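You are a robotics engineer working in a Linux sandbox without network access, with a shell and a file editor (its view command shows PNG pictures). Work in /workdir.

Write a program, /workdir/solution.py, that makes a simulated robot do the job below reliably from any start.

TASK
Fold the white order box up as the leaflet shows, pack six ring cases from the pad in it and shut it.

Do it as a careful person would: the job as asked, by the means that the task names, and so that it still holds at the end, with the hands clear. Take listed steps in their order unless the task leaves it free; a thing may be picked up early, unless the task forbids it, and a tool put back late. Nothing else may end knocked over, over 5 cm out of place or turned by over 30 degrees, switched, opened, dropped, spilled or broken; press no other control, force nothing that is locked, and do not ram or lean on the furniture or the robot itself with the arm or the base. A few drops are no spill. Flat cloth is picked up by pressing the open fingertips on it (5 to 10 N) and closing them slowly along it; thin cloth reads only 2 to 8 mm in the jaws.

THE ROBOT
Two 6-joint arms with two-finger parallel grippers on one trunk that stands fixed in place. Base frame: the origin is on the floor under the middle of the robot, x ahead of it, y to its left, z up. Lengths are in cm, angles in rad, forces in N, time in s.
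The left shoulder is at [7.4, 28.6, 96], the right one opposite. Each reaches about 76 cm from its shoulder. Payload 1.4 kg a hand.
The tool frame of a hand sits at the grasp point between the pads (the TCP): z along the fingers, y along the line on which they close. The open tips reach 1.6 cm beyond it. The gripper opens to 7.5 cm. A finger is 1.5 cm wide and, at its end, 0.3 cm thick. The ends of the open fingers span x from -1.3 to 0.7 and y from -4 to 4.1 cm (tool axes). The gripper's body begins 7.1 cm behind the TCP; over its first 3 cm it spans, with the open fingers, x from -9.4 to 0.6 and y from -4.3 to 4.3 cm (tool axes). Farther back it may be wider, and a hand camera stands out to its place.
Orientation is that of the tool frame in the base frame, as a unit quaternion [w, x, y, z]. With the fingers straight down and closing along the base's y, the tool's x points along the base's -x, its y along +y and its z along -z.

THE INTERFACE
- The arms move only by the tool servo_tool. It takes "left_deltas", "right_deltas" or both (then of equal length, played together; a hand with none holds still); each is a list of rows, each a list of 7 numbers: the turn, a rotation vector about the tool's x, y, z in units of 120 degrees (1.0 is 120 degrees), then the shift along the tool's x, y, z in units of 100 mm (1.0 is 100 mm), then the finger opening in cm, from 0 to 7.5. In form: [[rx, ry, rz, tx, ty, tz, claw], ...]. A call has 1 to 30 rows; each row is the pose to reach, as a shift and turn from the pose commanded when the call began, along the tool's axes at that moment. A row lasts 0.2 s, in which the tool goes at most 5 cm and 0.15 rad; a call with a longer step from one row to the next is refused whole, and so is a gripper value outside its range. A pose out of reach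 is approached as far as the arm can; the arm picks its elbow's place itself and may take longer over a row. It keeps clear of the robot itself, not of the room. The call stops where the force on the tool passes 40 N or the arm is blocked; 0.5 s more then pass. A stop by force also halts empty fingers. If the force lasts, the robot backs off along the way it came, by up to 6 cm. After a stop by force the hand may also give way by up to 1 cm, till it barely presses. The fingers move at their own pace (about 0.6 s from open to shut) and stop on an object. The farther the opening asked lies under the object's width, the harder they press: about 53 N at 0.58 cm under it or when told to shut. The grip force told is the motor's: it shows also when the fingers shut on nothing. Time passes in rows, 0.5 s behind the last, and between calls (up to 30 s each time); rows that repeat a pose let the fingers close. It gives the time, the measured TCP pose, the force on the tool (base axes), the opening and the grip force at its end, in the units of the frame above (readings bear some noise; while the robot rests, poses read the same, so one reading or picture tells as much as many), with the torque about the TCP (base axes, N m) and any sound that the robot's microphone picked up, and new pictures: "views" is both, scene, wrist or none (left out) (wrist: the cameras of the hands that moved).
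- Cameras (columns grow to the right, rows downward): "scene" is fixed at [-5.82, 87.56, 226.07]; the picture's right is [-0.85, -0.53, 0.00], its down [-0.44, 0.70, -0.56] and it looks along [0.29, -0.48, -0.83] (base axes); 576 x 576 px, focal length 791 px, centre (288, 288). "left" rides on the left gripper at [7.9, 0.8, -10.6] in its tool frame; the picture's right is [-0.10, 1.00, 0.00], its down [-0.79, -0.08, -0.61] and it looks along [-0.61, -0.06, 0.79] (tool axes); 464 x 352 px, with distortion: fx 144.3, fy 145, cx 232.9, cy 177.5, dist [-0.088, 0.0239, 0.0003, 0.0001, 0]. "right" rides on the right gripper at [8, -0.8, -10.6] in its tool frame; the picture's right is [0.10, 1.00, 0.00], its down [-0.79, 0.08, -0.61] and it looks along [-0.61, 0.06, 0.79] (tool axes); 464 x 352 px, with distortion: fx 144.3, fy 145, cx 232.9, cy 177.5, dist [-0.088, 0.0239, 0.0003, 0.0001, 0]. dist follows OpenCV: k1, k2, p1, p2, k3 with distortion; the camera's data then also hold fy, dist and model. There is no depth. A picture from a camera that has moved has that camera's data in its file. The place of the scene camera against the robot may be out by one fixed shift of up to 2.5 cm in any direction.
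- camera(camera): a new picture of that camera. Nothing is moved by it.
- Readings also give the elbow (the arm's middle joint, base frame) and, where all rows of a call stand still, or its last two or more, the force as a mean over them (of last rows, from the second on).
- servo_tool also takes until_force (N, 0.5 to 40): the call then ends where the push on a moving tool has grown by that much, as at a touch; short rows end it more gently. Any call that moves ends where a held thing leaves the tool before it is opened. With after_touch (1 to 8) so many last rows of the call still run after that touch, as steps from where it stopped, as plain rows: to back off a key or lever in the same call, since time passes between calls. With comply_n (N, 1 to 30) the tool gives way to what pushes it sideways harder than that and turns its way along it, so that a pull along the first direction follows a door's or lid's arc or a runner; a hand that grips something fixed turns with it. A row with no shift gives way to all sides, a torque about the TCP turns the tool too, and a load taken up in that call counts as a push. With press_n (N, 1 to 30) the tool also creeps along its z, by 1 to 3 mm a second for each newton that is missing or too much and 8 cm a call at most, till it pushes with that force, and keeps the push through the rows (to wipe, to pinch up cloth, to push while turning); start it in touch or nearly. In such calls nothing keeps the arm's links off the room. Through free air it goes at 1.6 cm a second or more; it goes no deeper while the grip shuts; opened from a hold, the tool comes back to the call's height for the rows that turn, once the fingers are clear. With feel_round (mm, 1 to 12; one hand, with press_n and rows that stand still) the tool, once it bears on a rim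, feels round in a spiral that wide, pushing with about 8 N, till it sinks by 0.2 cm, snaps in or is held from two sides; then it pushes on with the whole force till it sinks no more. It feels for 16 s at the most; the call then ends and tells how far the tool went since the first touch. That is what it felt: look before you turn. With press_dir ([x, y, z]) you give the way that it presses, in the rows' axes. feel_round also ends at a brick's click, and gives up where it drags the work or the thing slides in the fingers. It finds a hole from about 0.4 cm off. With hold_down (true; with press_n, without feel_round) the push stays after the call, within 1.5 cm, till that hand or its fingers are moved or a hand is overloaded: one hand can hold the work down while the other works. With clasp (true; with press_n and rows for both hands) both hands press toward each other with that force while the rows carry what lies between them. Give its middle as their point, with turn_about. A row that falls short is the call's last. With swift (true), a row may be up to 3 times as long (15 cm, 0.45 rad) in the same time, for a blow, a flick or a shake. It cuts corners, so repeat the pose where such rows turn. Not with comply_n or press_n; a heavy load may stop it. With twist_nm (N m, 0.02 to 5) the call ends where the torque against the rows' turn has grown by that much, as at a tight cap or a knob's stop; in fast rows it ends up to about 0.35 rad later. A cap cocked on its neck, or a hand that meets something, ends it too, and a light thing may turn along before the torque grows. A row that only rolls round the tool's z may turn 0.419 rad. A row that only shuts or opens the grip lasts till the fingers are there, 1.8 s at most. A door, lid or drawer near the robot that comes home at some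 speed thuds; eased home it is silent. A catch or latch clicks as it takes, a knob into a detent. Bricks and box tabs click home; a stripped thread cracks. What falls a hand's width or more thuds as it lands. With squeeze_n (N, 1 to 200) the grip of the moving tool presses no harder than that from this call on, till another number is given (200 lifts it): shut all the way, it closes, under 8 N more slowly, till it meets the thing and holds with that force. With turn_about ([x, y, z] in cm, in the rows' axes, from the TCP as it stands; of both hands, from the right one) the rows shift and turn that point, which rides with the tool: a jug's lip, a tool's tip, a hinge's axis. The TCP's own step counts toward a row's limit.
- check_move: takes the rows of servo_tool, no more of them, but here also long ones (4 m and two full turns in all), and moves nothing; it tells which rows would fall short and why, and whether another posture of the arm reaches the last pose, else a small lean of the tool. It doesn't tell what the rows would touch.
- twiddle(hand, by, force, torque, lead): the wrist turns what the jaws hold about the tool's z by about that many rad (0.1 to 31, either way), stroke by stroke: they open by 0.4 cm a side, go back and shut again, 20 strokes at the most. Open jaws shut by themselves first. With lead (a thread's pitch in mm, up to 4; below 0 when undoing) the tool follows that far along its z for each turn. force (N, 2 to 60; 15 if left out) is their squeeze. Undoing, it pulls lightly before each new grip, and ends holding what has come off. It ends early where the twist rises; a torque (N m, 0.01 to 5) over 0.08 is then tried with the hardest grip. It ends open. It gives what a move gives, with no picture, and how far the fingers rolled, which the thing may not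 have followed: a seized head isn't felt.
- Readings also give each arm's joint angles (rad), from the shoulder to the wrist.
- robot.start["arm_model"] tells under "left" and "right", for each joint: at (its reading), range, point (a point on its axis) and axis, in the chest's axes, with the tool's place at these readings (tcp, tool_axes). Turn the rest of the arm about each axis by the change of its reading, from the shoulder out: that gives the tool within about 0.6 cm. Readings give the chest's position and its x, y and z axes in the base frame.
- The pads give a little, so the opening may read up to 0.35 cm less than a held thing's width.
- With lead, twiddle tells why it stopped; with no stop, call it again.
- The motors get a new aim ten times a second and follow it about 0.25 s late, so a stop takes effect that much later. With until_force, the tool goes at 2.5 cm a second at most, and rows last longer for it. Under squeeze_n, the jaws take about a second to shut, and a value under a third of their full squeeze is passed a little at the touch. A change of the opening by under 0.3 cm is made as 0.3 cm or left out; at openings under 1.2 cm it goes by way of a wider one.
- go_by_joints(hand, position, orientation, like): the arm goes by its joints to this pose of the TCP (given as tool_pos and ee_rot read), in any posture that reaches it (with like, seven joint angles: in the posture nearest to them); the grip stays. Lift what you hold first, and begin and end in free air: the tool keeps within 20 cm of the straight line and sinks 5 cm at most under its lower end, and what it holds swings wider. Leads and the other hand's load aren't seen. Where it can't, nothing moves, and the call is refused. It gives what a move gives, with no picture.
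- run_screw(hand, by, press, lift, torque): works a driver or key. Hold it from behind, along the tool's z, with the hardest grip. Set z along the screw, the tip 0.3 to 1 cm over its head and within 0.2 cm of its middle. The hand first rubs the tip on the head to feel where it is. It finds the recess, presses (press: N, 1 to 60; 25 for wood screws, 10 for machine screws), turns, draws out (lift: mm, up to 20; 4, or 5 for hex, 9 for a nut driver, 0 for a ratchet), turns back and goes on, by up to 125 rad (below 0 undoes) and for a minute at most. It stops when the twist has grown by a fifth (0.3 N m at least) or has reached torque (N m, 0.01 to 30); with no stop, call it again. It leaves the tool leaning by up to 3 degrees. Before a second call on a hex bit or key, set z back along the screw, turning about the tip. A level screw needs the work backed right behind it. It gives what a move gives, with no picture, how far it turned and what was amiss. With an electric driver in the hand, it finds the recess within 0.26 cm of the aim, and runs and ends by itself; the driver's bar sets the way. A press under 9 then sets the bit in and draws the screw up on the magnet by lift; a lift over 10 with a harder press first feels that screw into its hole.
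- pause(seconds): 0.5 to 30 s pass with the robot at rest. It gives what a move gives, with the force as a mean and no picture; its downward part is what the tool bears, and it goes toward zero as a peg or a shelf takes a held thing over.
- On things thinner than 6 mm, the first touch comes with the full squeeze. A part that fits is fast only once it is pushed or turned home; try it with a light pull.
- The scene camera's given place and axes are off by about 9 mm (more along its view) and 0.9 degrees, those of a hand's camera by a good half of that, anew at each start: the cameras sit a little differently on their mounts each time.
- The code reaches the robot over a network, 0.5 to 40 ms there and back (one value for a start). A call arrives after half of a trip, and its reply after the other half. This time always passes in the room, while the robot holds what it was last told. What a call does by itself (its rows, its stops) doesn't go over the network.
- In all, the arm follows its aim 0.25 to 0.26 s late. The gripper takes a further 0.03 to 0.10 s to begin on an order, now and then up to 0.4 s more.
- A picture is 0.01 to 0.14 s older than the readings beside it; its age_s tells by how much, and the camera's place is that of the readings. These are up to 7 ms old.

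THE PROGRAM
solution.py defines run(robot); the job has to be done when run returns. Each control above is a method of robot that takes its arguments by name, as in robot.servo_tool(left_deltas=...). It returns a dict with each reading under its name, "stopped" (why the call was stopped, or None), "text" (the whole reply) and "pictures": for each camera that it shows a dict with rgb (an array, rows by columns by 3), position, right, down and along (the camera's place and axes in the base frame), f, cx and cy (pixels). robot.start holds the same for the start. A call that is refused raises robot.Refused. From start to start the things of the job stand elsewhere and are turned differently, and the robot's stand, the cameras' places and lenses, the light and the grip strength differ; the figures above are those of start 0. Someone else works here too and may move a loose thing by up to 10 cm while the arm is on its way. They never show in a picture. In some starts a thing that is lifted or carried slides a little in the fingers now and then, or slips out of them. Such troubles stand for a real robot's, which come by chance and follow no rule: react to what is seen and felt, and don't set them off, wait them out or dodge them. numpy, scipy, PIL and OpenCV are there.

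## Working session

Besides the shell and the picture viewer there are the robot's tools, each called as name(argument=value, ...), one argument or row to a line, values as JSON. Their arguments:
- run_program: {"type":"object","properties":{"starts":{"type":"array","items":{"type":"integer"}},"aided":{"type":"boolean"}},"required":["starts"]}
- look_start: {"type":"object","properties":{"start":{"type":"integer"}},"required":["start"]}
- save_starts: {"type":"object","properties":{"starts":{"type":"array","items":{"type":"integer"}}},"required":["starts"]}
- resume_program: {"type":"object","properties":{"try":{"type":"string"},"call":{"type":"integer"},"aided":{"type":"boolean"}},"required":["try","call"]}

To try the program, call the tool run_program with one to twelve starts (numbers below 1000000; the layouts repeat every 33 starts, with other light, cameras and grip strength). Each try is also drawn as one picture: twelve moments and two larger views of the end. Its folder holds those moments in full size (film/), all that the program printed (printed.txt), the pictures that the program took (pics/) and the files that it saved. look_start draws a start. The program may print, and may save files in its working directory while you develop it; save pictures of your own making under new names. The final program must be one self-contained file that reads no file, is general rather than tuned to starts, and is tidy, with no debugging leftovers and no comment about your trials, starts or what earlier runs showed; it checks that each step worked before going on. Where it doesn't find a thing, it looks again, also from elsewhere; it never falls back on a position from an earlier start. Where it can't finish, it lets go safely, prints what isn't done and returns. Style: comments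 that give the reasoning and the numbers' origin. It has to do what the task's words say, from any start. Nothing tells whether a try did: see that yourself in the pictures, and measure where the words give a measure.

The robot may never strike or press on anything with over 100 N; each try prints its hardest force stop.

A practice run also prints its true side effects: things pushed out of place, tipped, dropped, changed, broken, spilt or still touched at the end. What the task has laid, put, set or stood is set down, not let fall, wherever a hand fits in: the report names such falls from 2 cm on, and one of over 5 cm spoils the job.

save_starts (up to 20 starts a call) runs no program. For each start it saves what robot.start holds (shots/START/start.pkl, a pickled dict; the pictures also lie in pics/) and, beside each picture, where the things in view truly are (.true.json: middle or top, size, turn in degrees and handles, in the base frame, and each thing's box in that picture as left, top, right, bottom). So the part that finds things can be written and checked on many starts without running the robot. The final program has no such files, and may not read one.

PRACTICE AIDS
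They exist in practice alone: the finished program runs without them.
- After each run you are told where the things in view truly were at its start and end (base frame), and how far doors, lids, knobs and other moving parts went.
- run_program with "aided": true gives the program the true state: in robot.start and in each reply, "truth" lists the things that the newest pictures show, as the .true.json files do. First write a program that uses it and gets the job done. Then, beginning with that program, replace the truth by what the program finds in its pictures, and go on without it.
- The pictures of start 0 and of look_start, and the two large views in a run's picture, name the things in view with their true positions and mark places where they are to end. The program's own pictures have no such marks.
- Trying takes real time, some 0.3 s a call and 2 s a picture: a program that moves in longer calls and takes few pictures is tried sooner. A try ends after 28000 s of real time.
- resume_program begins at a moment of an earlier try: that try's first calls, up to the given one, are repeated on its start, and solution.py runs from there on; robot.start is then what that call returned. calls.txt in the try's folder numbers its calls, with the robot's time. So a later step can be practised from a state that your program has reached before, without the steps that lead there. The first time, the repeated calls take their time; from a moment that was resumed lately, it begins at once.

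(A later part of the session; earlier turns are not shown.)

```bash
cd /workdir && cat src/a_core.py src/b_model.py
```

```text
"""Fold the white order box, pack six ring cases in it and shut it.

Lengths are in cm, forces in N and angles in degrees, except joint angles and rotation vectors (rad).
"""
import copy
import re
from contextlib import contextmanager
from functools import partial
from itertools import islice, product, takewhile

import cv2
import numpy as np
from scipy.ndimage import maximum_filter1d
from scipy.optimize import least_squares
from scipy.spatial.transform import Rotation

TABLE = 75.0                                    # height of the table's top
UP = np.array([0.0, 0.0, 1.0])
TIP = np.array([-0.3, 0.0, 1.6])                # middle between the fingers' ends, in tool axes
OPEN = 7.5
# Corners of the fingers' broad ends, the gripper's body and the camera, from TIP.
BULK = np.array([[x, side * y, z] for side in (1, -1) for x, y, z in
                 ((-9.2, 2.5, -5.7), (-9.1, 4.3, -8.7), (0.9, 4.3, -8.7), (9.7, 2, -10.7))])
DOWN = np.diag([-1.0, 1.0, -1.0])               # fingers down, the camera on the robot's side


class Trouble(Exception):
    """A step that did not work and cannot be made good."""


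class OutOfReach(Trouble):
    """A step that the arms cannot do where the box is."""


def need(found, what):
    """Passes on what was found; where there is nothing, `what` is out of reach."""
    if not found:
        raise OutOfReach(f'{what} is out of reach')
    return found


def sin(degrees):
    return np.sin(np.radians(degrees))


def cos(degrees):
    return np.cos(np.radians(degrees))


def unit(v):
    return np.asarray(v, float) / np.linalg.norm(v)


def turn(vector):
    return cv2.Rodrigues(np.asarray(vector, float))[0]


def turn_of(R):
    return Rotation.from_matrix(R).as_rotvec()


def yawed(degrees):
    return turn(np.radians(degrees) * UP)


def wrapped(degrees):
    return (degrees + 180) % 360 - 180


def tool_axes(along, closing):
    """Orientation with the fingers pointing `along` and closing as nearly along `closing` as they can."""
    z = unit(along)
    y = unit(closing - z * (z @ closing))
    return np.column_stack([np.cross(y, z), y, z])


# ---------------------------------------------------------------------------------------------- arms

class Arm:
    """Closed-form model of one arm (lengths from robot.start["arm_model"]) and its calibration.

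    A waypoint is an array of the six joint angles, as the motors read them, and the finger opening.
    """
    LOW = np.array([-2.583, -1.536, 0.45, -1.536, 0.035, -2.059])     # the elbow is kept off full stretch
    HIGH = np.array([3.019, 2.059, 3.054, 1.536, 3.107, 2.059])
    STIFFNESS = np.array([7500, 7500, 7500, 1000, 1000, 1000.0])      # N cm per rad, measured by pressing
    UPPER, FORE, BEND = 26.4, 25.23, 0.2402
    PARK = np.array([-0.3, 0.05, 1.7, 1.3, np.pi / 2, -0.3, OPEN])    # high up, and out of the other arm's way

    def __init__(self, name, start):
        self.name = name
        self.side = 1 if name == 'right' else -1
        self.root = np.array([6.0, -30.0 * self.side, 96.0])
        self.offsets = np.zeros(6)              # true joint angles less the readings
        self.shift = np.zeros(3)                # true place of the arm less the nominal one
        self.mount = np.zeros(6)                # turn and shift of the camera on its mount, in tool axes
        self.read(start)
        self.sent = np.r_[self.q, min(OPEN, self.width)]      # the waypoint that the robot aims at
        self.lost = False                       # whether a stop has left that aim in doubt

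    def read(self, reply):
        self.q = np.delete(reply[self.name + '_joint angles'], 2)     # the third reading is a dummy
        self.width = reply[self.name + '_gripper_width']
        self.grip = reply[self.name + '_grasp_force']
        self.force = np.array(reply[self.name + '_ft_force'])
        w, x, y, z = reply[self.name + '_ee_rot']
        self.reading = np.array(reply[self.name + '_tool_pos']), Rotation.from_quat([x, y, z, w]).as_matrix()

    def forward(self, q):
        """Nominal TCP position, tool axes and Jacobian at joint angles q."""
        azimuth = self.side * q[0]
        out = np.array([np.cos(azimuth), np.sin(azimuth), 0])
        across = np.cross(UP, out)

        def link(angle):
            return out * np.sin(angle) + UP * np.cos(angle)

        shoulder = self.root + 2 * out
        elbow = shoulder + self.UPPER * link(q[1])
        wrist = elbow + self.FORE * link(q[1] + q[2] - self.BEND)
        stem = link(q[1] + q[2] + q[3])
        centre = wrist + 7.4 * stem
        x0 = np.cross(across, stem)
        swing = self.side * (np.pi / 2 - q[4])
        z = stem * np.cos(swing) + across * np.sin(swing)
        x = x0 * np.cos(self.side * q[5]) + np.cross(z, x0) * np.sin(self.side * q[5])
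        p = centre + 4.4 * x + 16.64 * z
        axes = np.array([self.side * UP, across, across, across, self.side * x0, self.side * z])
        points = np.array([self.root, shoulder, elbow, wrist, centre, centre])
        return p, np.column_stack([x, np.cross(z, x), z]), np.c_[np.cross(axes, p - points), axes].T

    def inverse(self, p, R):
        """Nominal joint angles for a TCP pose; NaN where the pose is too far."""
        centre = p - 4.4 * R[:, 0] - 16.64 * R[:, 2] - self.root
        azimuth = np.arctan2(centre[1], centre[0])
        out = np.array([np.cos(azimuth), np.sin(azimuth), 0])
        across = np.cross(UP, out)
        z = R[:, 2]
        pitch = np.arctan2(z @ out, z[2]) % (2 * np.pi)
        stem = out * np.sin(pitch) + UP * np.cos(pitch)
        wrist = centre - 7.4 * stem
        r, h = wrist @ out - 2, wrist[2]
        c = (r * r + h * h - self.UPPER ** 2 - self.FORE ** 2) / (2 * self.UPPER * self.FORE)
        if abs(c) > 1:
            return np.full(6, np.nan)
        fold = np.arccos(c)
        raised = np.arctan2(r, h) - np.arctan2(self.FORE * np.sin(fold), self.UPPER + self.FORE * c)
        x0 = np.cross(across, stem)
        return np.array([self.side * azimuth, raised, fold + self.BEND, pitch - raised - fold - self.BEND,
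                         np.pi / 2 - self.side * np.arcsin(np.clip(z @ across, -1, 1)),
                         self.side * np.arctan2(R[:, 0] @ np.cross(z, x0), R[:, 0] @ x0)])

    def slack(self, waypoint):
        """How far (rad) a waypoint keeps off the joints' limits; below 0 it is out of reach."""
        q = waypoint[:6]
        return -1.0 if np.isnan(q).any() else min((q - self.LOW).min(), (self.HIGH - q).min())

    def facing(self, point, pitch=0.0):
        """Tool axes for an unbent wrist at this point, the fingers pitched outward from straight down."""
        return yawed(np.degrees(np.arctan2(*(point - self.root)[1::-1]))) @ turn([0, -np.radians(pitch), 0]) @ DOWN

    def tip(self, q=None):
        """True middle between the fingers' ends, and true tool axes."""
        p, R, _ = self.forward((self.q if q is None else q[:6]) + self.offsets)
        return p + self.shift + R @ TIP, R

    def aim(self, tip, R, opening, push=None, at=None):
        """Waypoint that truly puts the fingers' ends at `tip`, pushing with the force `push` at the point `at`.

        The joints are springs, so a force is made by commanding each joint past its place by torque / stiffness.
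        Its angles are NaN where the pose is too far, or where the hand would lie on the table.
        """
        p = tip - R @ TIP
        q = self.inverse(p - self.shift, R) if tip[2] + (BULK @ R[2]).min() > TABLE + 0.5 else np.full(6, np.nan)
        if push is not None and not np.isnan(q).any():
            lever = (tip if at is None else at) - p
            q = q + self.forward(q)[2].T @ np.r_[push, np.cross(lever, push)] / self.STIFFNESS
        return np.r_[q - self.offsets, opening]


class Rig:
    """The robot: plays waypoints on one arm or both and keeps the readings."""

    def __init__(self, robot):
        self.robot = robot
        self.left, self.right = self.arms = [Arm(name, robot.start) for name in ('left', 'right')]
        self.reply = robot.start
        self.clicks = 0                         # how many the microphone has heard
        self.edge = None                        # x of the table's near edge
        self.nearest = 29.5                     # at a smaller x a hand meets the robot's trunk

    def take(self, reply):
        self.reply = reply
        self.clicks += 'click' in reply['text']
        for arm in self.arms:
            arm.read(reply)
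        return reply

    @staticmethod
    def rows_between(arm, a, b):
        """Rows needed from waypoint a to b: a row may go 5 cm and 0.15 rad."""
        steps = np.linspace(a[:6], b[:6], 5)
        poses = [arm.forward(q)[:2] for q in steps]
        pace = max(max(np.linalg.norm(p1 - p0) / 4.6, np.linalg.norm(turn_of(R0.T @ R1)) / 0.14)
                   for (p0, R0), (p1, R1) in zip(poses, poses[1:]))
        return max(1, int(np.ceil(4 * pace)))

    @staticmethod
    def rows(arm, way):
        """Waypoints as the robot takes them: turns and shifts from its present aim, in the tool's axes."""
        p0, R0, _ = arm.forward(arm.sent)
        poses = [arm.forward(w) for w in way]
        return {arm.name + '_deltas': [[*(turn_of(R0.T @ R) / np.radians(120)).tolist(), *(R0.T @ (p - p0) / 10).tolist(),
                                        float(np.clip(w[6], 0, OPEN))] for w, (p, R, _) in zip(way, poses)]}

    def clear(self, arm, way):
        """Whether an arm can take these waypoints without meeting its limits, the trunk or the other arm."""
        if min(map(arm.slack, way)) < 0.02:
            return False
        some = list(np.linspace(arm.sent, way[0], 4)[1:-1]) + [way[i] for i in np.linspace(0, len(way) - 1, 12).astype(int)]
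        return 'fall short' not in self.robot.check_move(**self.rows(arm, some))['text']

    def steps(self, arm, way):
        return [w for a, b in zip([arm.sent, *way], way) for w in np.linspace(a, b, self.rows_between(arm, a, b) + 1)[1:]]

    def move(self, arm, *way):
        """Take an arm through waypoints. True if it got to the end."""
        need(min(map(arm.slack, way)) > -0.03, f'a pose of the {arm.name} hand')
        steps, slides = self.steps(arm, way), 0
        while steps:
            part, steps = steps[:30], steps[30:]
            reply = self.take(self.robot.servo_tool(**self.rows(arm, part)))
            arm.sent = part[-1]
            if reply['stopped'] or 'out of reach' in reply['text']:
                log('   STOP', why(self))
                self.after_stop(arm)
                slides += 1
                if 'left the tool' not in str(reply['stopped']) or slides > 15:
                    return False
                # Card that slides between the fingers ends a call as if it were lost. Here it is meant to slide.
                row = int(re.search(r'stopped in row (\d+)', reply['text'])[1])
                steps = self.steps(arm, part[row - 1:] + steps)
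        return True

    def after_stop(self, arm):
        """After a stop both arms aim at about where they are. The other one may have been pressing, and does so again."""
        other = self.left if arm is self.right else self.right
        aim = other.sent
        for each in self.arms:
            each.sent, each.lost = np.r_[each.q, each.sent[6]], True
        if abs(aim - other.sent).max() > 0.05:
            self.take(self.robot.servo_tool(**self.rows(other, self.steps(other, [aim]))))
            other.sent = aim

    def fly(self, arm, *way):
        """A move that ends in free air. Rows are relative, so an aim that is in doubt is set anew there."""
        self.move(arm, *way)
        if arm.lost or abs(arm.q - way[-1][:6]).max() > 0.05:
            p, R, _ = arm.forward(way[-1])
            x, y, z, w = Rotation.from_matrix(R).as_quat()
            try:
                self.take(self.robot.go_by_joints(hand=arm.name, position=p.tolist(), orientation=[w, x, y, z],
                                                  like=np.insert(way[-1][:6], 2, 0).tolist()))
            except self.robot.Refused as refusal:
                log('   REFUSED', str(refusal)[:200])
                raise OutOfReach(f'a pose of the {arm.name} hand is out of reach') from refusal
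            log('   resync', arm.name, (arm.q - way[-1][:6]).round(3), self.reply['t'])
            arm.sent, arm.lost = np.r_[way[-1][:6], arm.sent[6]], False

    def travel(self, arm, goal):
        """Go from one place in free air to another, raised where the way by the joints would sag."""
        lowest, way = min(arm.tip(arm.sent)[0][2], arm.tip(goal)[0][2]), []
        for w in np.linspace(arm.sent, goal, 2 + self.rows_between(arm, arm.sent, goal) // 4)[1:-1]:
            tip, R = arm.tip(w)
            raised = arm.aim(tip + max(0, lowest - tip[2]) * UP, R, w[6])
            way += [raised if arm.slack(raised) > 0 else w]
        self.fly(arm, *way, goal)

    def rise(self, arm):
        """Go straight up, to above the raised lid if the arm can."""
        tip, R = arm.tip(arm.sent)
        way = [arm.aim(tip + z * UP, R, arm.sent[6]) for z in np.arange(3, TABLE + 25 - tip[2], 3)]
        way = list(takewhile(lambda w: arm.slack(w) > 0, way))
        if way:
            self.move(arm, *way)

    def park(self, *arms):
        for arm in arms:
            if abs(arm.PARK - arm.sent).max() > 0.01:
                self.rise(arm)
                self.travel(arm, arm.PARK)

    def first_clear(self, arm, ways):
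        """The first of some lists of waypoints that the arm can take, or None."""
        return next((way for way in ways if self.clear(arm, way)), None)

    def view(self, arm=None):
        """A new picture from an arm's camera, or else from the scene camera."""
        for _ in range(8 if arm else 0):        # the soft arm swings on after a move, and a picture is a little old
            before = arm.q
            self.take(self.robot.pause(seconds=0.5))
            if abs(arm.q - before).max() < 0.004:
                break
        name = arm.name if arm else 'scene'
        return View(self.robot.camera(camera=name)['pictures'][name], arm)


class Rehearsal(Rig):
    """Stands in for the rig, so that a step's own checks tell whether it could be done. Nothing moves.

    The margin, 0 to 1, narrows the joints' ranges and the table, for a place that the box will only get near.
    """

    def __init__(self, rig, margin):
        self.rig, self.edge, self.nearest, self.clicks = rig, rig.edge + margin, rig.nearest + margin, rig.clicks
        self.left, self.right = self.arms = [copy.copy(arm) for arm in rig.arms]
        for arm in self.arms:
            arm.LOW, arm.HIGH = Arm.LOW + 0.04 * margin, Arm.HIGH - 0.04 * margin

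    def clear(self, arm, way):
        return min(map(arm.slack, way)) > 0.02 and self.rig.clear(getattr(self.rig, arm.name), way)

    def move(self, arm, *way):
        arm.sent, arm.q, arm.width = way[-1], way[-1][:6], way[-1][6]
        return True

    fly = travel = move


# ----------------------------------------------------------------------------------------------- box
# Box axes: origin on the table under the middle of the floor panel, Y toward the lid, z up. The left side is at -X.
# The blank's outline and creases were measured in rectified pictures of it.

CARD = 0.3
SIDE_X, EAR_Y, FRONT_Y, TOP_Y, INNER_Y, INNER_END = 10.15, 7.82, -8.16, -13.05, -13.75, -18.55
BACK_Y, LID_Y, FLAP_Y, FLAP_END, WING_X = 8.16, 12.96, 28.35, 32.35, 9.76
SIDE_WIDTH, WING_WIDTH = 4.93, 4.14


def mirrored(points):
    return [(-x, y) for x, y in points][::-1]


def box_panels():
    """name: (parent, a point of its crease, the crease's axis, outline), all as the blank lies flat."""
    def both(points):
        return points + mirrored(points)

    table = {
        'floor': (None, (0, 0), (1, 0), both([(SIDE_X, FRONT_Y), (SIDE_X, BACK_Y)])),
        'front wall': ('floor', (0, FRONT_Y), (-1, 0), both([(10.3, TOP_Y), (10.3, FRONT_Y)])),
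        'wall top': ('front wall', (0, TOP_Y), (-1, 0), both([(9.9, INNER_Y), (9.9, TOP_Y)])),
        'inner wall': ('wall top', (0, INNER_Y), (-1, 0), both(
            [(3.85, INNER_END), (3.95, -18.85), (7.2, -18.85), (7.3, INNER_END), (9.6, INNER_END), (9.9, INNER_Y)])),
        'back wall': ('floor', (0, BACK_Y), (1, 0), both([(10.2, BACK_Y), (10.2, LID_Y)])),
        'lid': ('back wall', (0, LID_Y), (1, 0), both([(WING_X, LID_Y), (WING_X, FLAP_Y)])),
        'lid flap': ('lid', (0, FLAP_Y), (1, 0), both([(9.22, FLAP_Y), (8.1, FLAP_END)])),
    }
    edge = SIDE_X + SIDE_WIDTH
    for hand, s in (('left', -1), ('right', 1)):
        mine = list if s > 0 else mirrored
        side = hand + ' side'
        table[side] = ('floor', (s * SIDE_X, 0), (0, -s),
                       mine([(SIDE_X, -EAR_Y), (edge, -EAR_Y), (edge, EAR_Y), (SIDE_X, EAR_Y)]))
        table[hand + ' front ear'] = (side, (0, -EAR_Y), (-1, 0), mine(
            [(10.55, -14.0), (13.95, -14.0), (14.9, -12.0), (14.9, -EAR_Y), (10.55, -EAR_Y)]))
        table[hand + ' back ear'] = (side, (0, EAR_Y), (1, 0), mine(
            [(10.55, EAR_Y), (14.9, EAR_Y), (14.9, 11.4), (13.95, 13.35), (10.55, 13.35)]))
        table[hand + ' lid wing'] = ('lid', (s * WING_X, 0), (0, -s), mine(
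            [(WING_X, 13.6), (11.2, 14.2), (12.2, 15.3), (13.9, 18.2), (13.9, 26.0), (WING_X, 27.6)]))
    return {name: (parent, np.array([*point, CARD / 2]), np.array([*axis, 0.0]), np.array(outline, float))
            for name, (parent, point, axis, outline) in table.items()}


PANELS = box_panels()
RIMS = {name: np.insert(np.linspace(outline, np.roll(outline, -1, 0), 8, False, axis=1).reshape(-1, 2), 2, CARD / 2, 1)
        for name, (*_, outline) in PANELS.items()}
SIDES, FRONT_EARS, BACK_EARS, WINGS = ([f'left {part}', f'right {part}']
                                       for part in ('side', 'front ear', 'back ear', 'lid wing'))
STRIP, COVER = ['front wall', 'wall top', 'inner wall'], ['back wall', 'lid', 'lid flap']
LOCKED = dict.fromkeys(SIDES + FRONT_EARS + ['front wall'], 90) | {'wall top': 80, 'inner wall': 99}


class Box:
    """Where the box is and how far each crease is folded."""

    def __init__(self, x, y, yaw, angles=None):
        self.x, self.y, self.yaw = x, y, yaw
        self.angles = dict.fromkeys(PANELS, 0.0) | (angles or {})

    @property
    def axes(self):
        return yawed(self.yaw)

    def at(self, X, Y, z=0.0):
        """A point given in box axes, in the base frame."""
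        return self.axes @ [X, Y, z] + [self.x, self.y, TABLE]

    def local(self, point):
        return (point - np.array([self.x, self.y, TABLE])) @ self.axes

    def folded(self, angles):
        """The same box with some creases at other angles."""
        return Box(self.x, self.y, self.yaw, self.angles | angles)

    def moved(self, x, y, yaw):
        """The same box in another place."""
        return Box(x, y, yaw, self.angles)

    def panel_poses(self):
        """For each panel, the turn and shift that take its flat coordinates to the base frame."""
        poses = {'floor': (self.axes, self.at(0, 0))}
        for name, (parent, point, axis, _) in PANELS.items():
            if parent:
                R, (Rp, tp) = turn(axis * np.radians(self.angles[name])), poses[parent]
                poses[name] = Rp @ R, Rp @ (point - R @ point) + tp
        return poses

    def rim(self, names=PANELS):
        """Points round these panels, in the base frame."""
        return np.concatenate([RIMS[name] @ R.T + t for name, (R, t) in self.panel_poses().items() if name in names])


def within(outline, xy):
    """Which of the points xy lie inside a polygon."""
    x, y = np.asarray(xy)[:, :1], np.asarray(xy)[:, 1:2]
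    a, b = outline, np.roll(outline, -1, 0)
    crossing = (b[:, 0] - a[:, 0]) * (y - a[:, 1]) / (b[:, 1] - a[:, 1] + 1e-12) + a[:, 0]
    return (((a[:, 1] > y) != (b[:, 1] > y)) & (x < crossing)).sum(1) % 2 == 1
```

```bash
cd /workdir && cat src/d_crease.py src/g_lid.py
```

```text
# ------------------------------------------------------------------------------------------- creases

INNER, MIDDLE, OUTER = 1, 0, -1

# name: middle of the crease, the way out along the flat panel, the panel's width
LEVEL_CREASES = {
    'left side': ((-SIDE_X, 0), (-1, 0), SIDE_WIDTH), 'right side': ((SIDE_X, 0), (1, 0), SIDE_WIDTH),
    'left lid wing': ((-WING_X, 22), (-1, 0), WING_WIDTH), 'right lid wing': ((WING_X, 22), (1, 0), WING_WIDTH),
    'lid flap': ((0, FLAP_Y), (0, 1), FLAP_END - FLAP_Y),
    'inner wall': ((0, INNER_Y), (0, -1), INNER_Y - INNER_END),
    'front wall': ((0, FRONT_Y), (0, -1), FRONT_Y - INNER_END)}


class Crease:
    """Poses of a hand in the upright plane across a level crease.

    u runs from the crease out along the flat panel, z up from the table. The fingers close in that plane.
    A positive lean lifts the outer finger: the hand's body leans in over the box.
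    """

    def __init__(self, arm, box, name, flip, along=0.0, slant=0.0):
        self.arm, self.box, self.name, self.flip, self.along, self.slant = arm, box, name, flip, along, slant
        self.middle, self.way_out, self.width = LEVEL_CREASES[name]

    @property
    def out(self):
        return self.box.axes @ [*self.way_out, 0]

    @property
    def origin(self):
        return self.box.at(*self.middle) + self.along * np.cross(UP, self.out)

    @property
    def angle(self):
        return self.box.angles[self.name]

    def pose(self, u, z, lean, gap, finger=INNER, press=0.0, on=None, inward=0.0):
        """Waypoint with the end of `finger` at (u, z), pushing down and inward through the finger `on`."""
        out = self.out
        closing = out * cos(lean) + UP * sin(lean)
        R = tool_axes(out * sin(lean) - UP * cos(lean), self.flip * closing) @ turn([0, -np.radians(self.slant), 0])
        middle = self.origin + out * u + UP * z + closing * finger * gap / 2
        at = middle - closing * (finger if on is None else on) * (gap + CARD) / 2
        return self.arm.aim(middle, R, gap, -press * UP - inward * out, at)

    def now(self):
        """u and z of the inner finger's end, and the lean, as read."""
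        middle, R = self.arm.tip()
        closing = self.flip * R[:, 1]
        inner = middle - closing * self.arm.width / 2 - self.origin
        return inner @ self.out, inner[2], np.degrees(np.arcsin(closing[2]))

    def hover(self):
        return self.pose(1, 9, 0, OPEN, MIDDLE)

    def leaning(self, lean):
        """The fingers shut on the raised panel, leaning it in."""
        return self.pose(-3.5 * sin(lean), 3.5 * cos(lean), lean, 0, press=4)

    def most_lean(self, limit=40):
        """How far the hand can lean in over this crease; below 0 if it cannot work here at all."""
        if min(map(self.arm.slack, (self.hover(), self.pose(0, CARD, -1, 6, press=21, inward=3)))) < 0.02:
            return -1
        for lean in range(2, limit + 1, 2):
            if min(map(self.arm.slack, (self.leaning(lean), self.pose(0, CARD, lean, 4.5, press=21)))) < 0.02:
                return lean - 2
        return limit


def creases(arm, box, name, slants=(0,)):
    """The places along a crease, and the ways round, at which a hand may work."""
    # A finger widens to 10 cm on one side. Between standing ears or wings the hand keeps to the other side.
    if name == 'lid flap' or 'side' in name and box.angles[name.replace('side', 'back ear')] > 30:
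        shifts = (3.5,)
    else:
        shifts = (0, -5, 5) if 'side' in name else (0, -2, 2)
    flips = (int(np.sign(LEVEL_CREASES[name][0][0])),) if 'wing' in name else (1, -1)     # away from the flap
    return [Crease(arm, box, name, flip, flip * shift, slant) for slant in slants for shift in shifts for flip in flips]


def best_crease(rig, box, name, lean, slants=(0,)):
    """The crease as the left hand can lean over it most freely; it has to allow `lean` and lie on the table."""
    arm = rig.left
    options = [(c.most_lean(56), c) for c in creases(arm, box, name, slants) if c.origin[0] > max(rig.nearest, rig.edge + 1.5)]
    options = sorted((option for option in options if option[0] >= lean),
                     key=lambda o: 0.1 * abs(o[1].along) + 0.2 * abs(o[1].slant) - o[0] - 10 * min(arm.slack(o[1].hover()), 0.3))
    return need(next((c for most, c in options[:6] if rig.clear(arm, [c.hover(), c.leaning(most)])), None), f'the {name}')


def lift(rig, box, name):
    """Start a flat panel: pinch it between its edge and a fingertip pressed on it, and tip it up.

    The pinch is only as hard as the pressed fingertip's friction, hence the firm press and the push inward.
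    """
    c, press = best_crease(rig, box, name, 22), 21
    edge = c.width * cos(c.angle)
    wide, tight, top = edge + 1.2, edge - 0.5, c.most_lean(50)

    def astride(z, gap, share=0.0):
        tilt = 2.5 - np.degrees(np.arcsin(CARD / gap))        # one finger stands on the card, one beside it
        return c.pose(edge + 0.9 - (wide - gap) / 2, z, tilt, gap, OUTER, share * press, 0.3, 3 * (share > 0))

    rig.travel(c.arm, c.hover())
    if rig.move(c.arm, *[astride(z, wide) for z in (2.5, 1.5, 1.5, 0.7, 0.1)],
                *[astride(0, wide, share) for share in (0.35, 0.7, 1, 1)], *[astride(0, tight, 1)] * 3):
        u, _, tilt = c.now()
        hold = edge - c.arm.width               # from the crease to the inner finger

        def raised(angle, gap, force):
            return c.pose(u + hold * (cos(angle) - 1) - CARD / 2 * sin(angle),
                          hold * sin(angle) + CARD / 2 * (1 + cos(angle)), angle + tilt, gap, press=force)

        way = [*[raised(a, tight, press) for a in [*np.arange(1, top, 7), *[top] * 4]],
               raised(top, tight + 1, press / 3), c.pose(u - 0.5, 1.2, top / 2, OPEN)]
        rig.move(c.arm, *[w for w in way if c.arm.slack(w) > -0.02] or [c.arm.sent])
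    rig.fly(c.arm, c.pose(-1.5, 2.5, 0, OPEN), c.hover())


def clamp(rig, c, bite=3.6):
    """Close the fingers on a raised panel so that it stands up between them. Gives the fingers' height."""
    L, angle = c.width, min(c.angle, 90)
    edge, bite = L * cos(angle), min(L * sin(max(angle, 8)), L - 1.3, bite)
    middle = max(edge - 2.95, 0.5 * edge)       # the outer finger comes down 0.8 cm or more outside the edge
    if angle < 35:                              # a low edge needs the fingers right down on the table
        way = [c.pose(middle, z, -3, OPEN, MIDDLE) for z in (4, 1.5, 0.8, 0.2)]
        way += [c.pose(middle, CARD / 2, -3, OPEN, MIDDLE, press) for press in (3.5, 7, 10)]
        way += [c.pose(edge - gap, CARD, -2.3, gap, press=10, on=0.3) for gap in (6, 5)]
    else:
        low = max(0.6, L * sin(angle) - bite)
        way = [c.pose(middle, low + z, 0, OPEN, MIDDLE) for z in (4.4, 2, 0.5, 0)]
        way += [c.pose(edge + CARD / 2, low, 0, gap, OUTER) for gap in (6, 5)]
    for gap in (4.4, 3.8, 3.2, 2.6, 2.1, 1.7, 1.3, 0.9, 0.6, 0.3):
        # The edge stays where it met the outer pad, so the hand rises as the panel does.
        up = max(angle, np.degrees(np.arctan2(bite + CARD, gap - CARD)))
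        way += [c.pose(L * cos(up) + CARD / 2, max(0, L * sin(up) - bite), 0, gap, OUTER, 5 * (angle < 35), INNER)]
    way += [c.pose(0, L - bite + 0.6 * (angle < 35), 0, 0)] * 3 + [c.pose(0, L - bite, 0, 0)]
    rig.travel(c.arm, c.hover())
    rig.move(c.arm, *way) or rig.move(c.arm, *way[-6:])
    c.box.angles[c.name] = max(c.angle, 48)
    return L - bite


def unclamp(rig, c, height):
    """Let the panel spring back between the opening fingers, following it so that it doesn't shove the box."""
    way = []
    for angle in np.linspace(90, c.angle, 5):
        gap = CARD + max(0, c.width * sin(angle) - height) * cos(angle) / sin(angle)
        way += [c.pose(c.width * cos(angle) + CARD / 2, height, 0, gap, OUTER)]
    edge = c.width * cos(angle)
    rig.fly(c.arm, *way, *[c.pose(edge + u, height, 0, gap, OUTER) for u, gap in ((0.6, 4), (1.2, 6), (1.2, 6))], c.hover())


def stand(rig, box, name):
    """Set a raised panel upright. One that was folded right over before then stays so."""
    options = creases(rig.left, box, name)
    if name in SIDES:                           # a shallow grip clears the ears
        options += [Crease(rig.left, box, name, flip) for flip in (1, -1)]
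    options = [c for c in options if c.most_lean(2) >= 0 and c.origin[0] > rig.nearest - 2]
    c, folded = min(need(options, f'the {name}'), key=lambda c: abs(c.along)), box.angles[name] > 50
    height = clamp(rig, c, 2)
    if folded:
        box.angles[name] = 85
    unclamp(rig, c, height)


def overbend(rig, box, name, least_lean=34):
    """Fold a raised panel right over onto the card, since a crease springs back to 0.57 of its angle.

    The jaws lean it in as far as the wrist allows. Then they open a little and the outer fingertip presses it
    down, steeply enough for friction to keep the box in place. The same way leads back.
    """
    c = best_crease(rig, box, name, least_lean, (0, 12, -12, 22, -22))
    height, most = clamp(rig, c, 1.5 if 'side' in name else 1.2), c.most_lean(54)
    leaning = [c.pose(-height * sin(a), height * cos(a), a, 0, press=a / 15) for a in np.linspace(0, most, 8)]
    rig.move(c.arm, *leaning)
    u, z, lean = c.now()
    r = min(z / cos(lean), height)              # from the crease to the fingertips, as the panel truly sits
    hinge = u + r * sin(lean)

    def at(angle, force, gap):
        return c.pose(hinge + r * cos(angle), CARD / 2 + r * sin(angle), most, gap, OUTER, force, inward=force / 10)

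    # Done in a hurry, the fingertip shoves the box away. The crease goes on yielding for some seconds.
    ajar = CARD + 0.2 + (c.width - r) * sin(72 - most)
    way = [at(90 + most, 7, 0), at(90 + most, 9, 0), at(90 + most, 10, ajar), at(125 + most / 2, 11, ajar), at(165, 13, ajar)]
    way = [w for w in way if c.arm.slack(w) > -0.02] or [c.arm.sent]
    rig.move(c.arm, *np.repeat(way, 3, 0), *way[-1:] * 15)
    report('pressed', rig, c, most)
    rig.move(c.arm, *np.repeat(way[-2:0:-1], 2, 0), *leaning[::-1])
    box.angles[name] = 90
    unclamp(rig, c, height)


def carry(rig, box, path):
    """Take the box by a raised side wall and slide it through the places in `path`."""
    def way(c, height):
        # Raised a little, the card drags less.
        return [Crease(c.arm, place, c.name, c.flip, c.along).pose(0, height + 0.6, 0, 0) for place in path]

    options = [c for name in SIDES for c in creases(rig.left, box, name) if c.angle > 6 and c.origin[0] > rig.nearest - 3]
    c = need(next((c for c in sorted(options, key=lambda c: (c.angle < 35, abs(c.along), -c.arm.slack(c.hover())))
                   if c.most_lean(2) >= 0 and rig.clear(c.arm, way(c, 0) + way(c, 8)[-1:])), None), 'a side wall')
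    height = clamp(rig, c)
    rig.move(c.arm, *way(c, height), *way(c, height)[-1:] * 2)
    box.x, box.y, box.yaw = path[-1].x, path[-1].y, path[-1].yaw
    unclamp(rig, c, height)


# ----------------------------------------------------------------------------------------------- lid

def roll_onto(rig, box, name):
    """Start a flat wing: take the lid by its flap and roll the whole box over onto the wing, which stays on the table."""
    arm, s = rig.left, np.sign(LEVEL_CREASES[name][0][0])
    pivot = box.at(s * WING_X, 22)
    need(box.at(s * (WING_X + 3), 22)[0] > rig.edge, f'the {name}')

    def rolled(c, angle):
        tip, R = arm.tip(c.pose(0, c.width - 2.8, 0, 0))
        roll = turn(s * np.radians(angle) * box.axes[:, 1])
        return arm.aim(pivot + roll @ (tip - pivot), roll @ R, 0, -min(6, angle / 2) * UP, box.at(s * 12, 25))

    def most(c):
        if min(map(arm.slack, (c.hover(), c.pose(0, 1, 0, 0)))) < 0.05:
            return -1
        return next((a - 5 for a in range(5, 56, 5) if arm.slack(rolled(c, a)) < 0.05), 55)

    slants = (0, 10, -10, 20, -20, 30, -30, 37, -37)
    c = max((Crease(arm, box, 'lid flap', flip, -s * 3, slant) for slant in slants for flip in (1, -1)), key=most)
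    way = [rolled(c, angle) for angle in np.linspace(0, most(c), 10)]
    need(most(c) >= 35 and rig.clear(arm, way), f'the {name}')
    height = clamp(rig, c, 2.8)
    rig.move(arm, *way, *way[-1:] * 6, *way[::-1])
    unclamp(rig, c, height)


def start_lid(rig, box):
    """Take the lid by its flap and lift its end off the table.

    On the way down the hand keeps some of its lean, which bends the flap in, but not so far that it would rest
    square: its spring against the front wall is what keeps the box shut.
    """
    c = best_crease(rig, box, 'lid flap', 44)
    height, most = c.width - 2, c.most_lean(58)

    def at(angle, lean, gap=0.0, out=0.0):
        R, t = box.folded({'back wall': 0.7 * angle, 'lid': 0.3 * angle}).panel_poses()['lid']
        hinge = R @ [0, FLAP_Y, CARD / 2] + t - c.origin
        r = height + out
        return c.pose(hinge @ c.out - r * sin(lean), hinge[2] + r * cos(lean), lean, gap, OUTER, -angle / 60)

    way = [w for w in (at(angle, angle) for angle in np.linspace(0, most, 10)) if c.arm.slack(w) > 0.02]
    with holding_floor(rig, rig.right, box, 2):
        clamp(rig, c, 2)
        rig.move(c.arm, *way, *way[-1:] * 6, *[at(angle, lean) for angle, lean in ((40, 44), (30, 42), (22, 40), (18, 38), (18, 38))])
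        rig.fly(c.arm, at(18, 25, 0.5), at(18, 10, 1.5), at(18, 0, 2.5, 1), at(18, 0, 4, 2), at(18, 0, 4, 4),
                c.pose(1, 14, 0, 4), c.pose(5, 14, 0, 0))
    box.angles |= {'back wall': 5, 'lid': 5, 'lid flap': 65}


def on_lid(arm, box, back, lid, d, lean=45, push=0.0, off=0.0):
    """Waypoint with the shut fingers on the lid's outside, d from its crease, for these angles of the creases."""
    R = hand_axes(box, -22, lean, 0)
    tip, _, normal = touch_from_behind(box.folded({'back wall': back, 'lid': lid}), 'lid', (0, LID_Y + d), R)
    return arm.aim(tip - off * normal, R, 0, push * normal, tip)


def behind_lid(arm, box, Y, z, lean):
    return arm.aim(box.at(0, Y, z), hand_axes(box, -22, lean, 0), 0)


def standing_lid(arm, box):
    """Waypoints that come down behind the lid, get under its end and swing it upright."""
    back, lid = box.angles['back wall'], box.angles['lid']
    _, Y, z = box.local(arm.tip(on_lid(arm, box, back, lid, 13, off=0.7))[0])
    z, Y_free = max(z, 0.7), max(Y + 6, 22)
    way = [behind_lid(arm, box, Y_free, max(z + 6, 12), 20), behind_lid(arm, box, Y + 4.5, z + 0.5, 45), behind_lid(arm, box, Y, z, 45)]
    steps = [(b, l, 13, 0.8) for b, l in np.linspace([back, lid], [max(back, 58), max(lid, 20)], 8)[1:]]
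    steps += [(max(back, b), max(lid, 22), d, push) for b, d, push in ((66, 11.5, 1), (75, 10, 1.2), (84, 8, 1.5))]
    return way + [on_lid(arm, box, b, l, d, push=push) for b, l, d, push in steps]


def raise_back(rig, box):
    """Crease the back wall by pushing it against the ears. The hand then waits behind the lid, which stays half open."""
    arm = rig.left
    way = standing_lid(arm, box) + [on_lid(arm, box, 90, 25, d, push=push) for d, push in ((6, 2), (4, 2.5), *[(3, 3.5)] * 8)]
    away = [behind_lid(arm, box, *place) for place in ((10, 7, 45), (15, 7, 45), (20, 7, 45), (26, 10, 35), (29, 16, 20))]
    with holding_floor(rig, rig.right, box, 2):
        need(rig.clear(arm, way + away), 'the lid')
        rig.travel(arm, way[0])
        rig.move(arm, *way[1:])
        rig.fly(arm, *away)
    box.angles |= {'back wall': 40, 'lid': 12}


def shut_lid(rig, box):
    """Push the lid over at its middle, which keeps the back wall up, and tuck the flap in with the other hand.

    That hand first steadies the box by the front wall's top.
    """
    left, right = rig.arms
    flap = box.angles['lid flap']

    def lowered(*steps):
        return [on_lid(left, box, 90, lid, d, np.interp(lid, [30, 84], [42, 20]), push) for lid, d, push in steps]

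    def tucking(R):
        def on_flap(lid, angle, r, off=0.0):
            shape = box.folded({'back wall': 90, 'lid': lid, 'lid flap': angle})
            tip, _, normal = touch_from_behind(shape, 'lid flap', (-2, FLAP_Y + r), R)
            return right.aim(tip - off * normal, R, 0, (angle - flap) / 20 * normal)

        spot, push = box.at(-2, FRONT_Y + 0.2, 5.2), 0.15 * box.axes[:, 1] - UP
        return [[right.aim(spot + z * UP, R, 0) for z in (8, 3, 1.5, 0.8, 0.3)] + [right.aim(spot, R, 0, f * push) for f in (0, 4, 8, 12, 15)],
                [right.aim(spot, R, 0, f * push) for f in (8, 2)] +
                [right.aim(box.at(-2, Y, z), R, 0) for Y, z in ((-9, 5.6), (-12, 7), (-12, 10.5))] +
                [on_flap(66, flap, 3, 1.2)] + [on_flap(66, angle, 3) for angle in np.linspace(flap, 118, 6)],
                [on_flap(71, 116, 3)], [on_flap(76, 116, 2.3)], [right.aim(box.at(-2, Y, z), R, 0) for Y, z in ((-9, 6.5), (-13, 10))]]

    options = (tucking(hand_axes(box, x, y, plate)) for y in (-40, -50) for x in (0, -10, -20, -30) for plate in (0, -30))
    steady, tuck, lower, lowest, away = need(next((ways for ways in options if rig.clear(right, sum(ways, []))), None), 'the lid flap')
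    over = standing_lid(left, box)
    over += lowered(*[step for step in ((30, 8.5, 1.8), (40, 9, 1.9), (48, 9, 2), (56, 9, 2), (62, 9, 2), (65, 9, 2))
                      if step[0] > min(60, box.angles['lid'])])
    home = lowered((90, 9, 5), (90, 9, 8), (90, 9, 10))
    need(rig.clear(left, over + home), 'the lid')
    rig.travel(right, steady[0])
    rig.move(right, *steady[1:])
    rig.travel(left, over[0])
    for arm, way in ((left, over[1:]), (right, tuck), (left, lowered((70, 9, 2.5))), (right, lower), (left, lowered((75, 9, 3))),
                     (right, lowest), (left, lowered((81, 9, 4))), (right, away), (left, lowered((86, 9, 4)))):
        rig.move(arm, *way)
    # The finger is 5.7 cm up if the flap has gone in and 7.6 cm if it stands on the wall, where it would be crushed.
    if box.local(left.tip()[0])[2] < 6.9:
        rig.move(left, *home)
        box.angles |= {'back wall': 90, 'lid': 90, 'lid flap': 90}
    rig.park(right, left)
```

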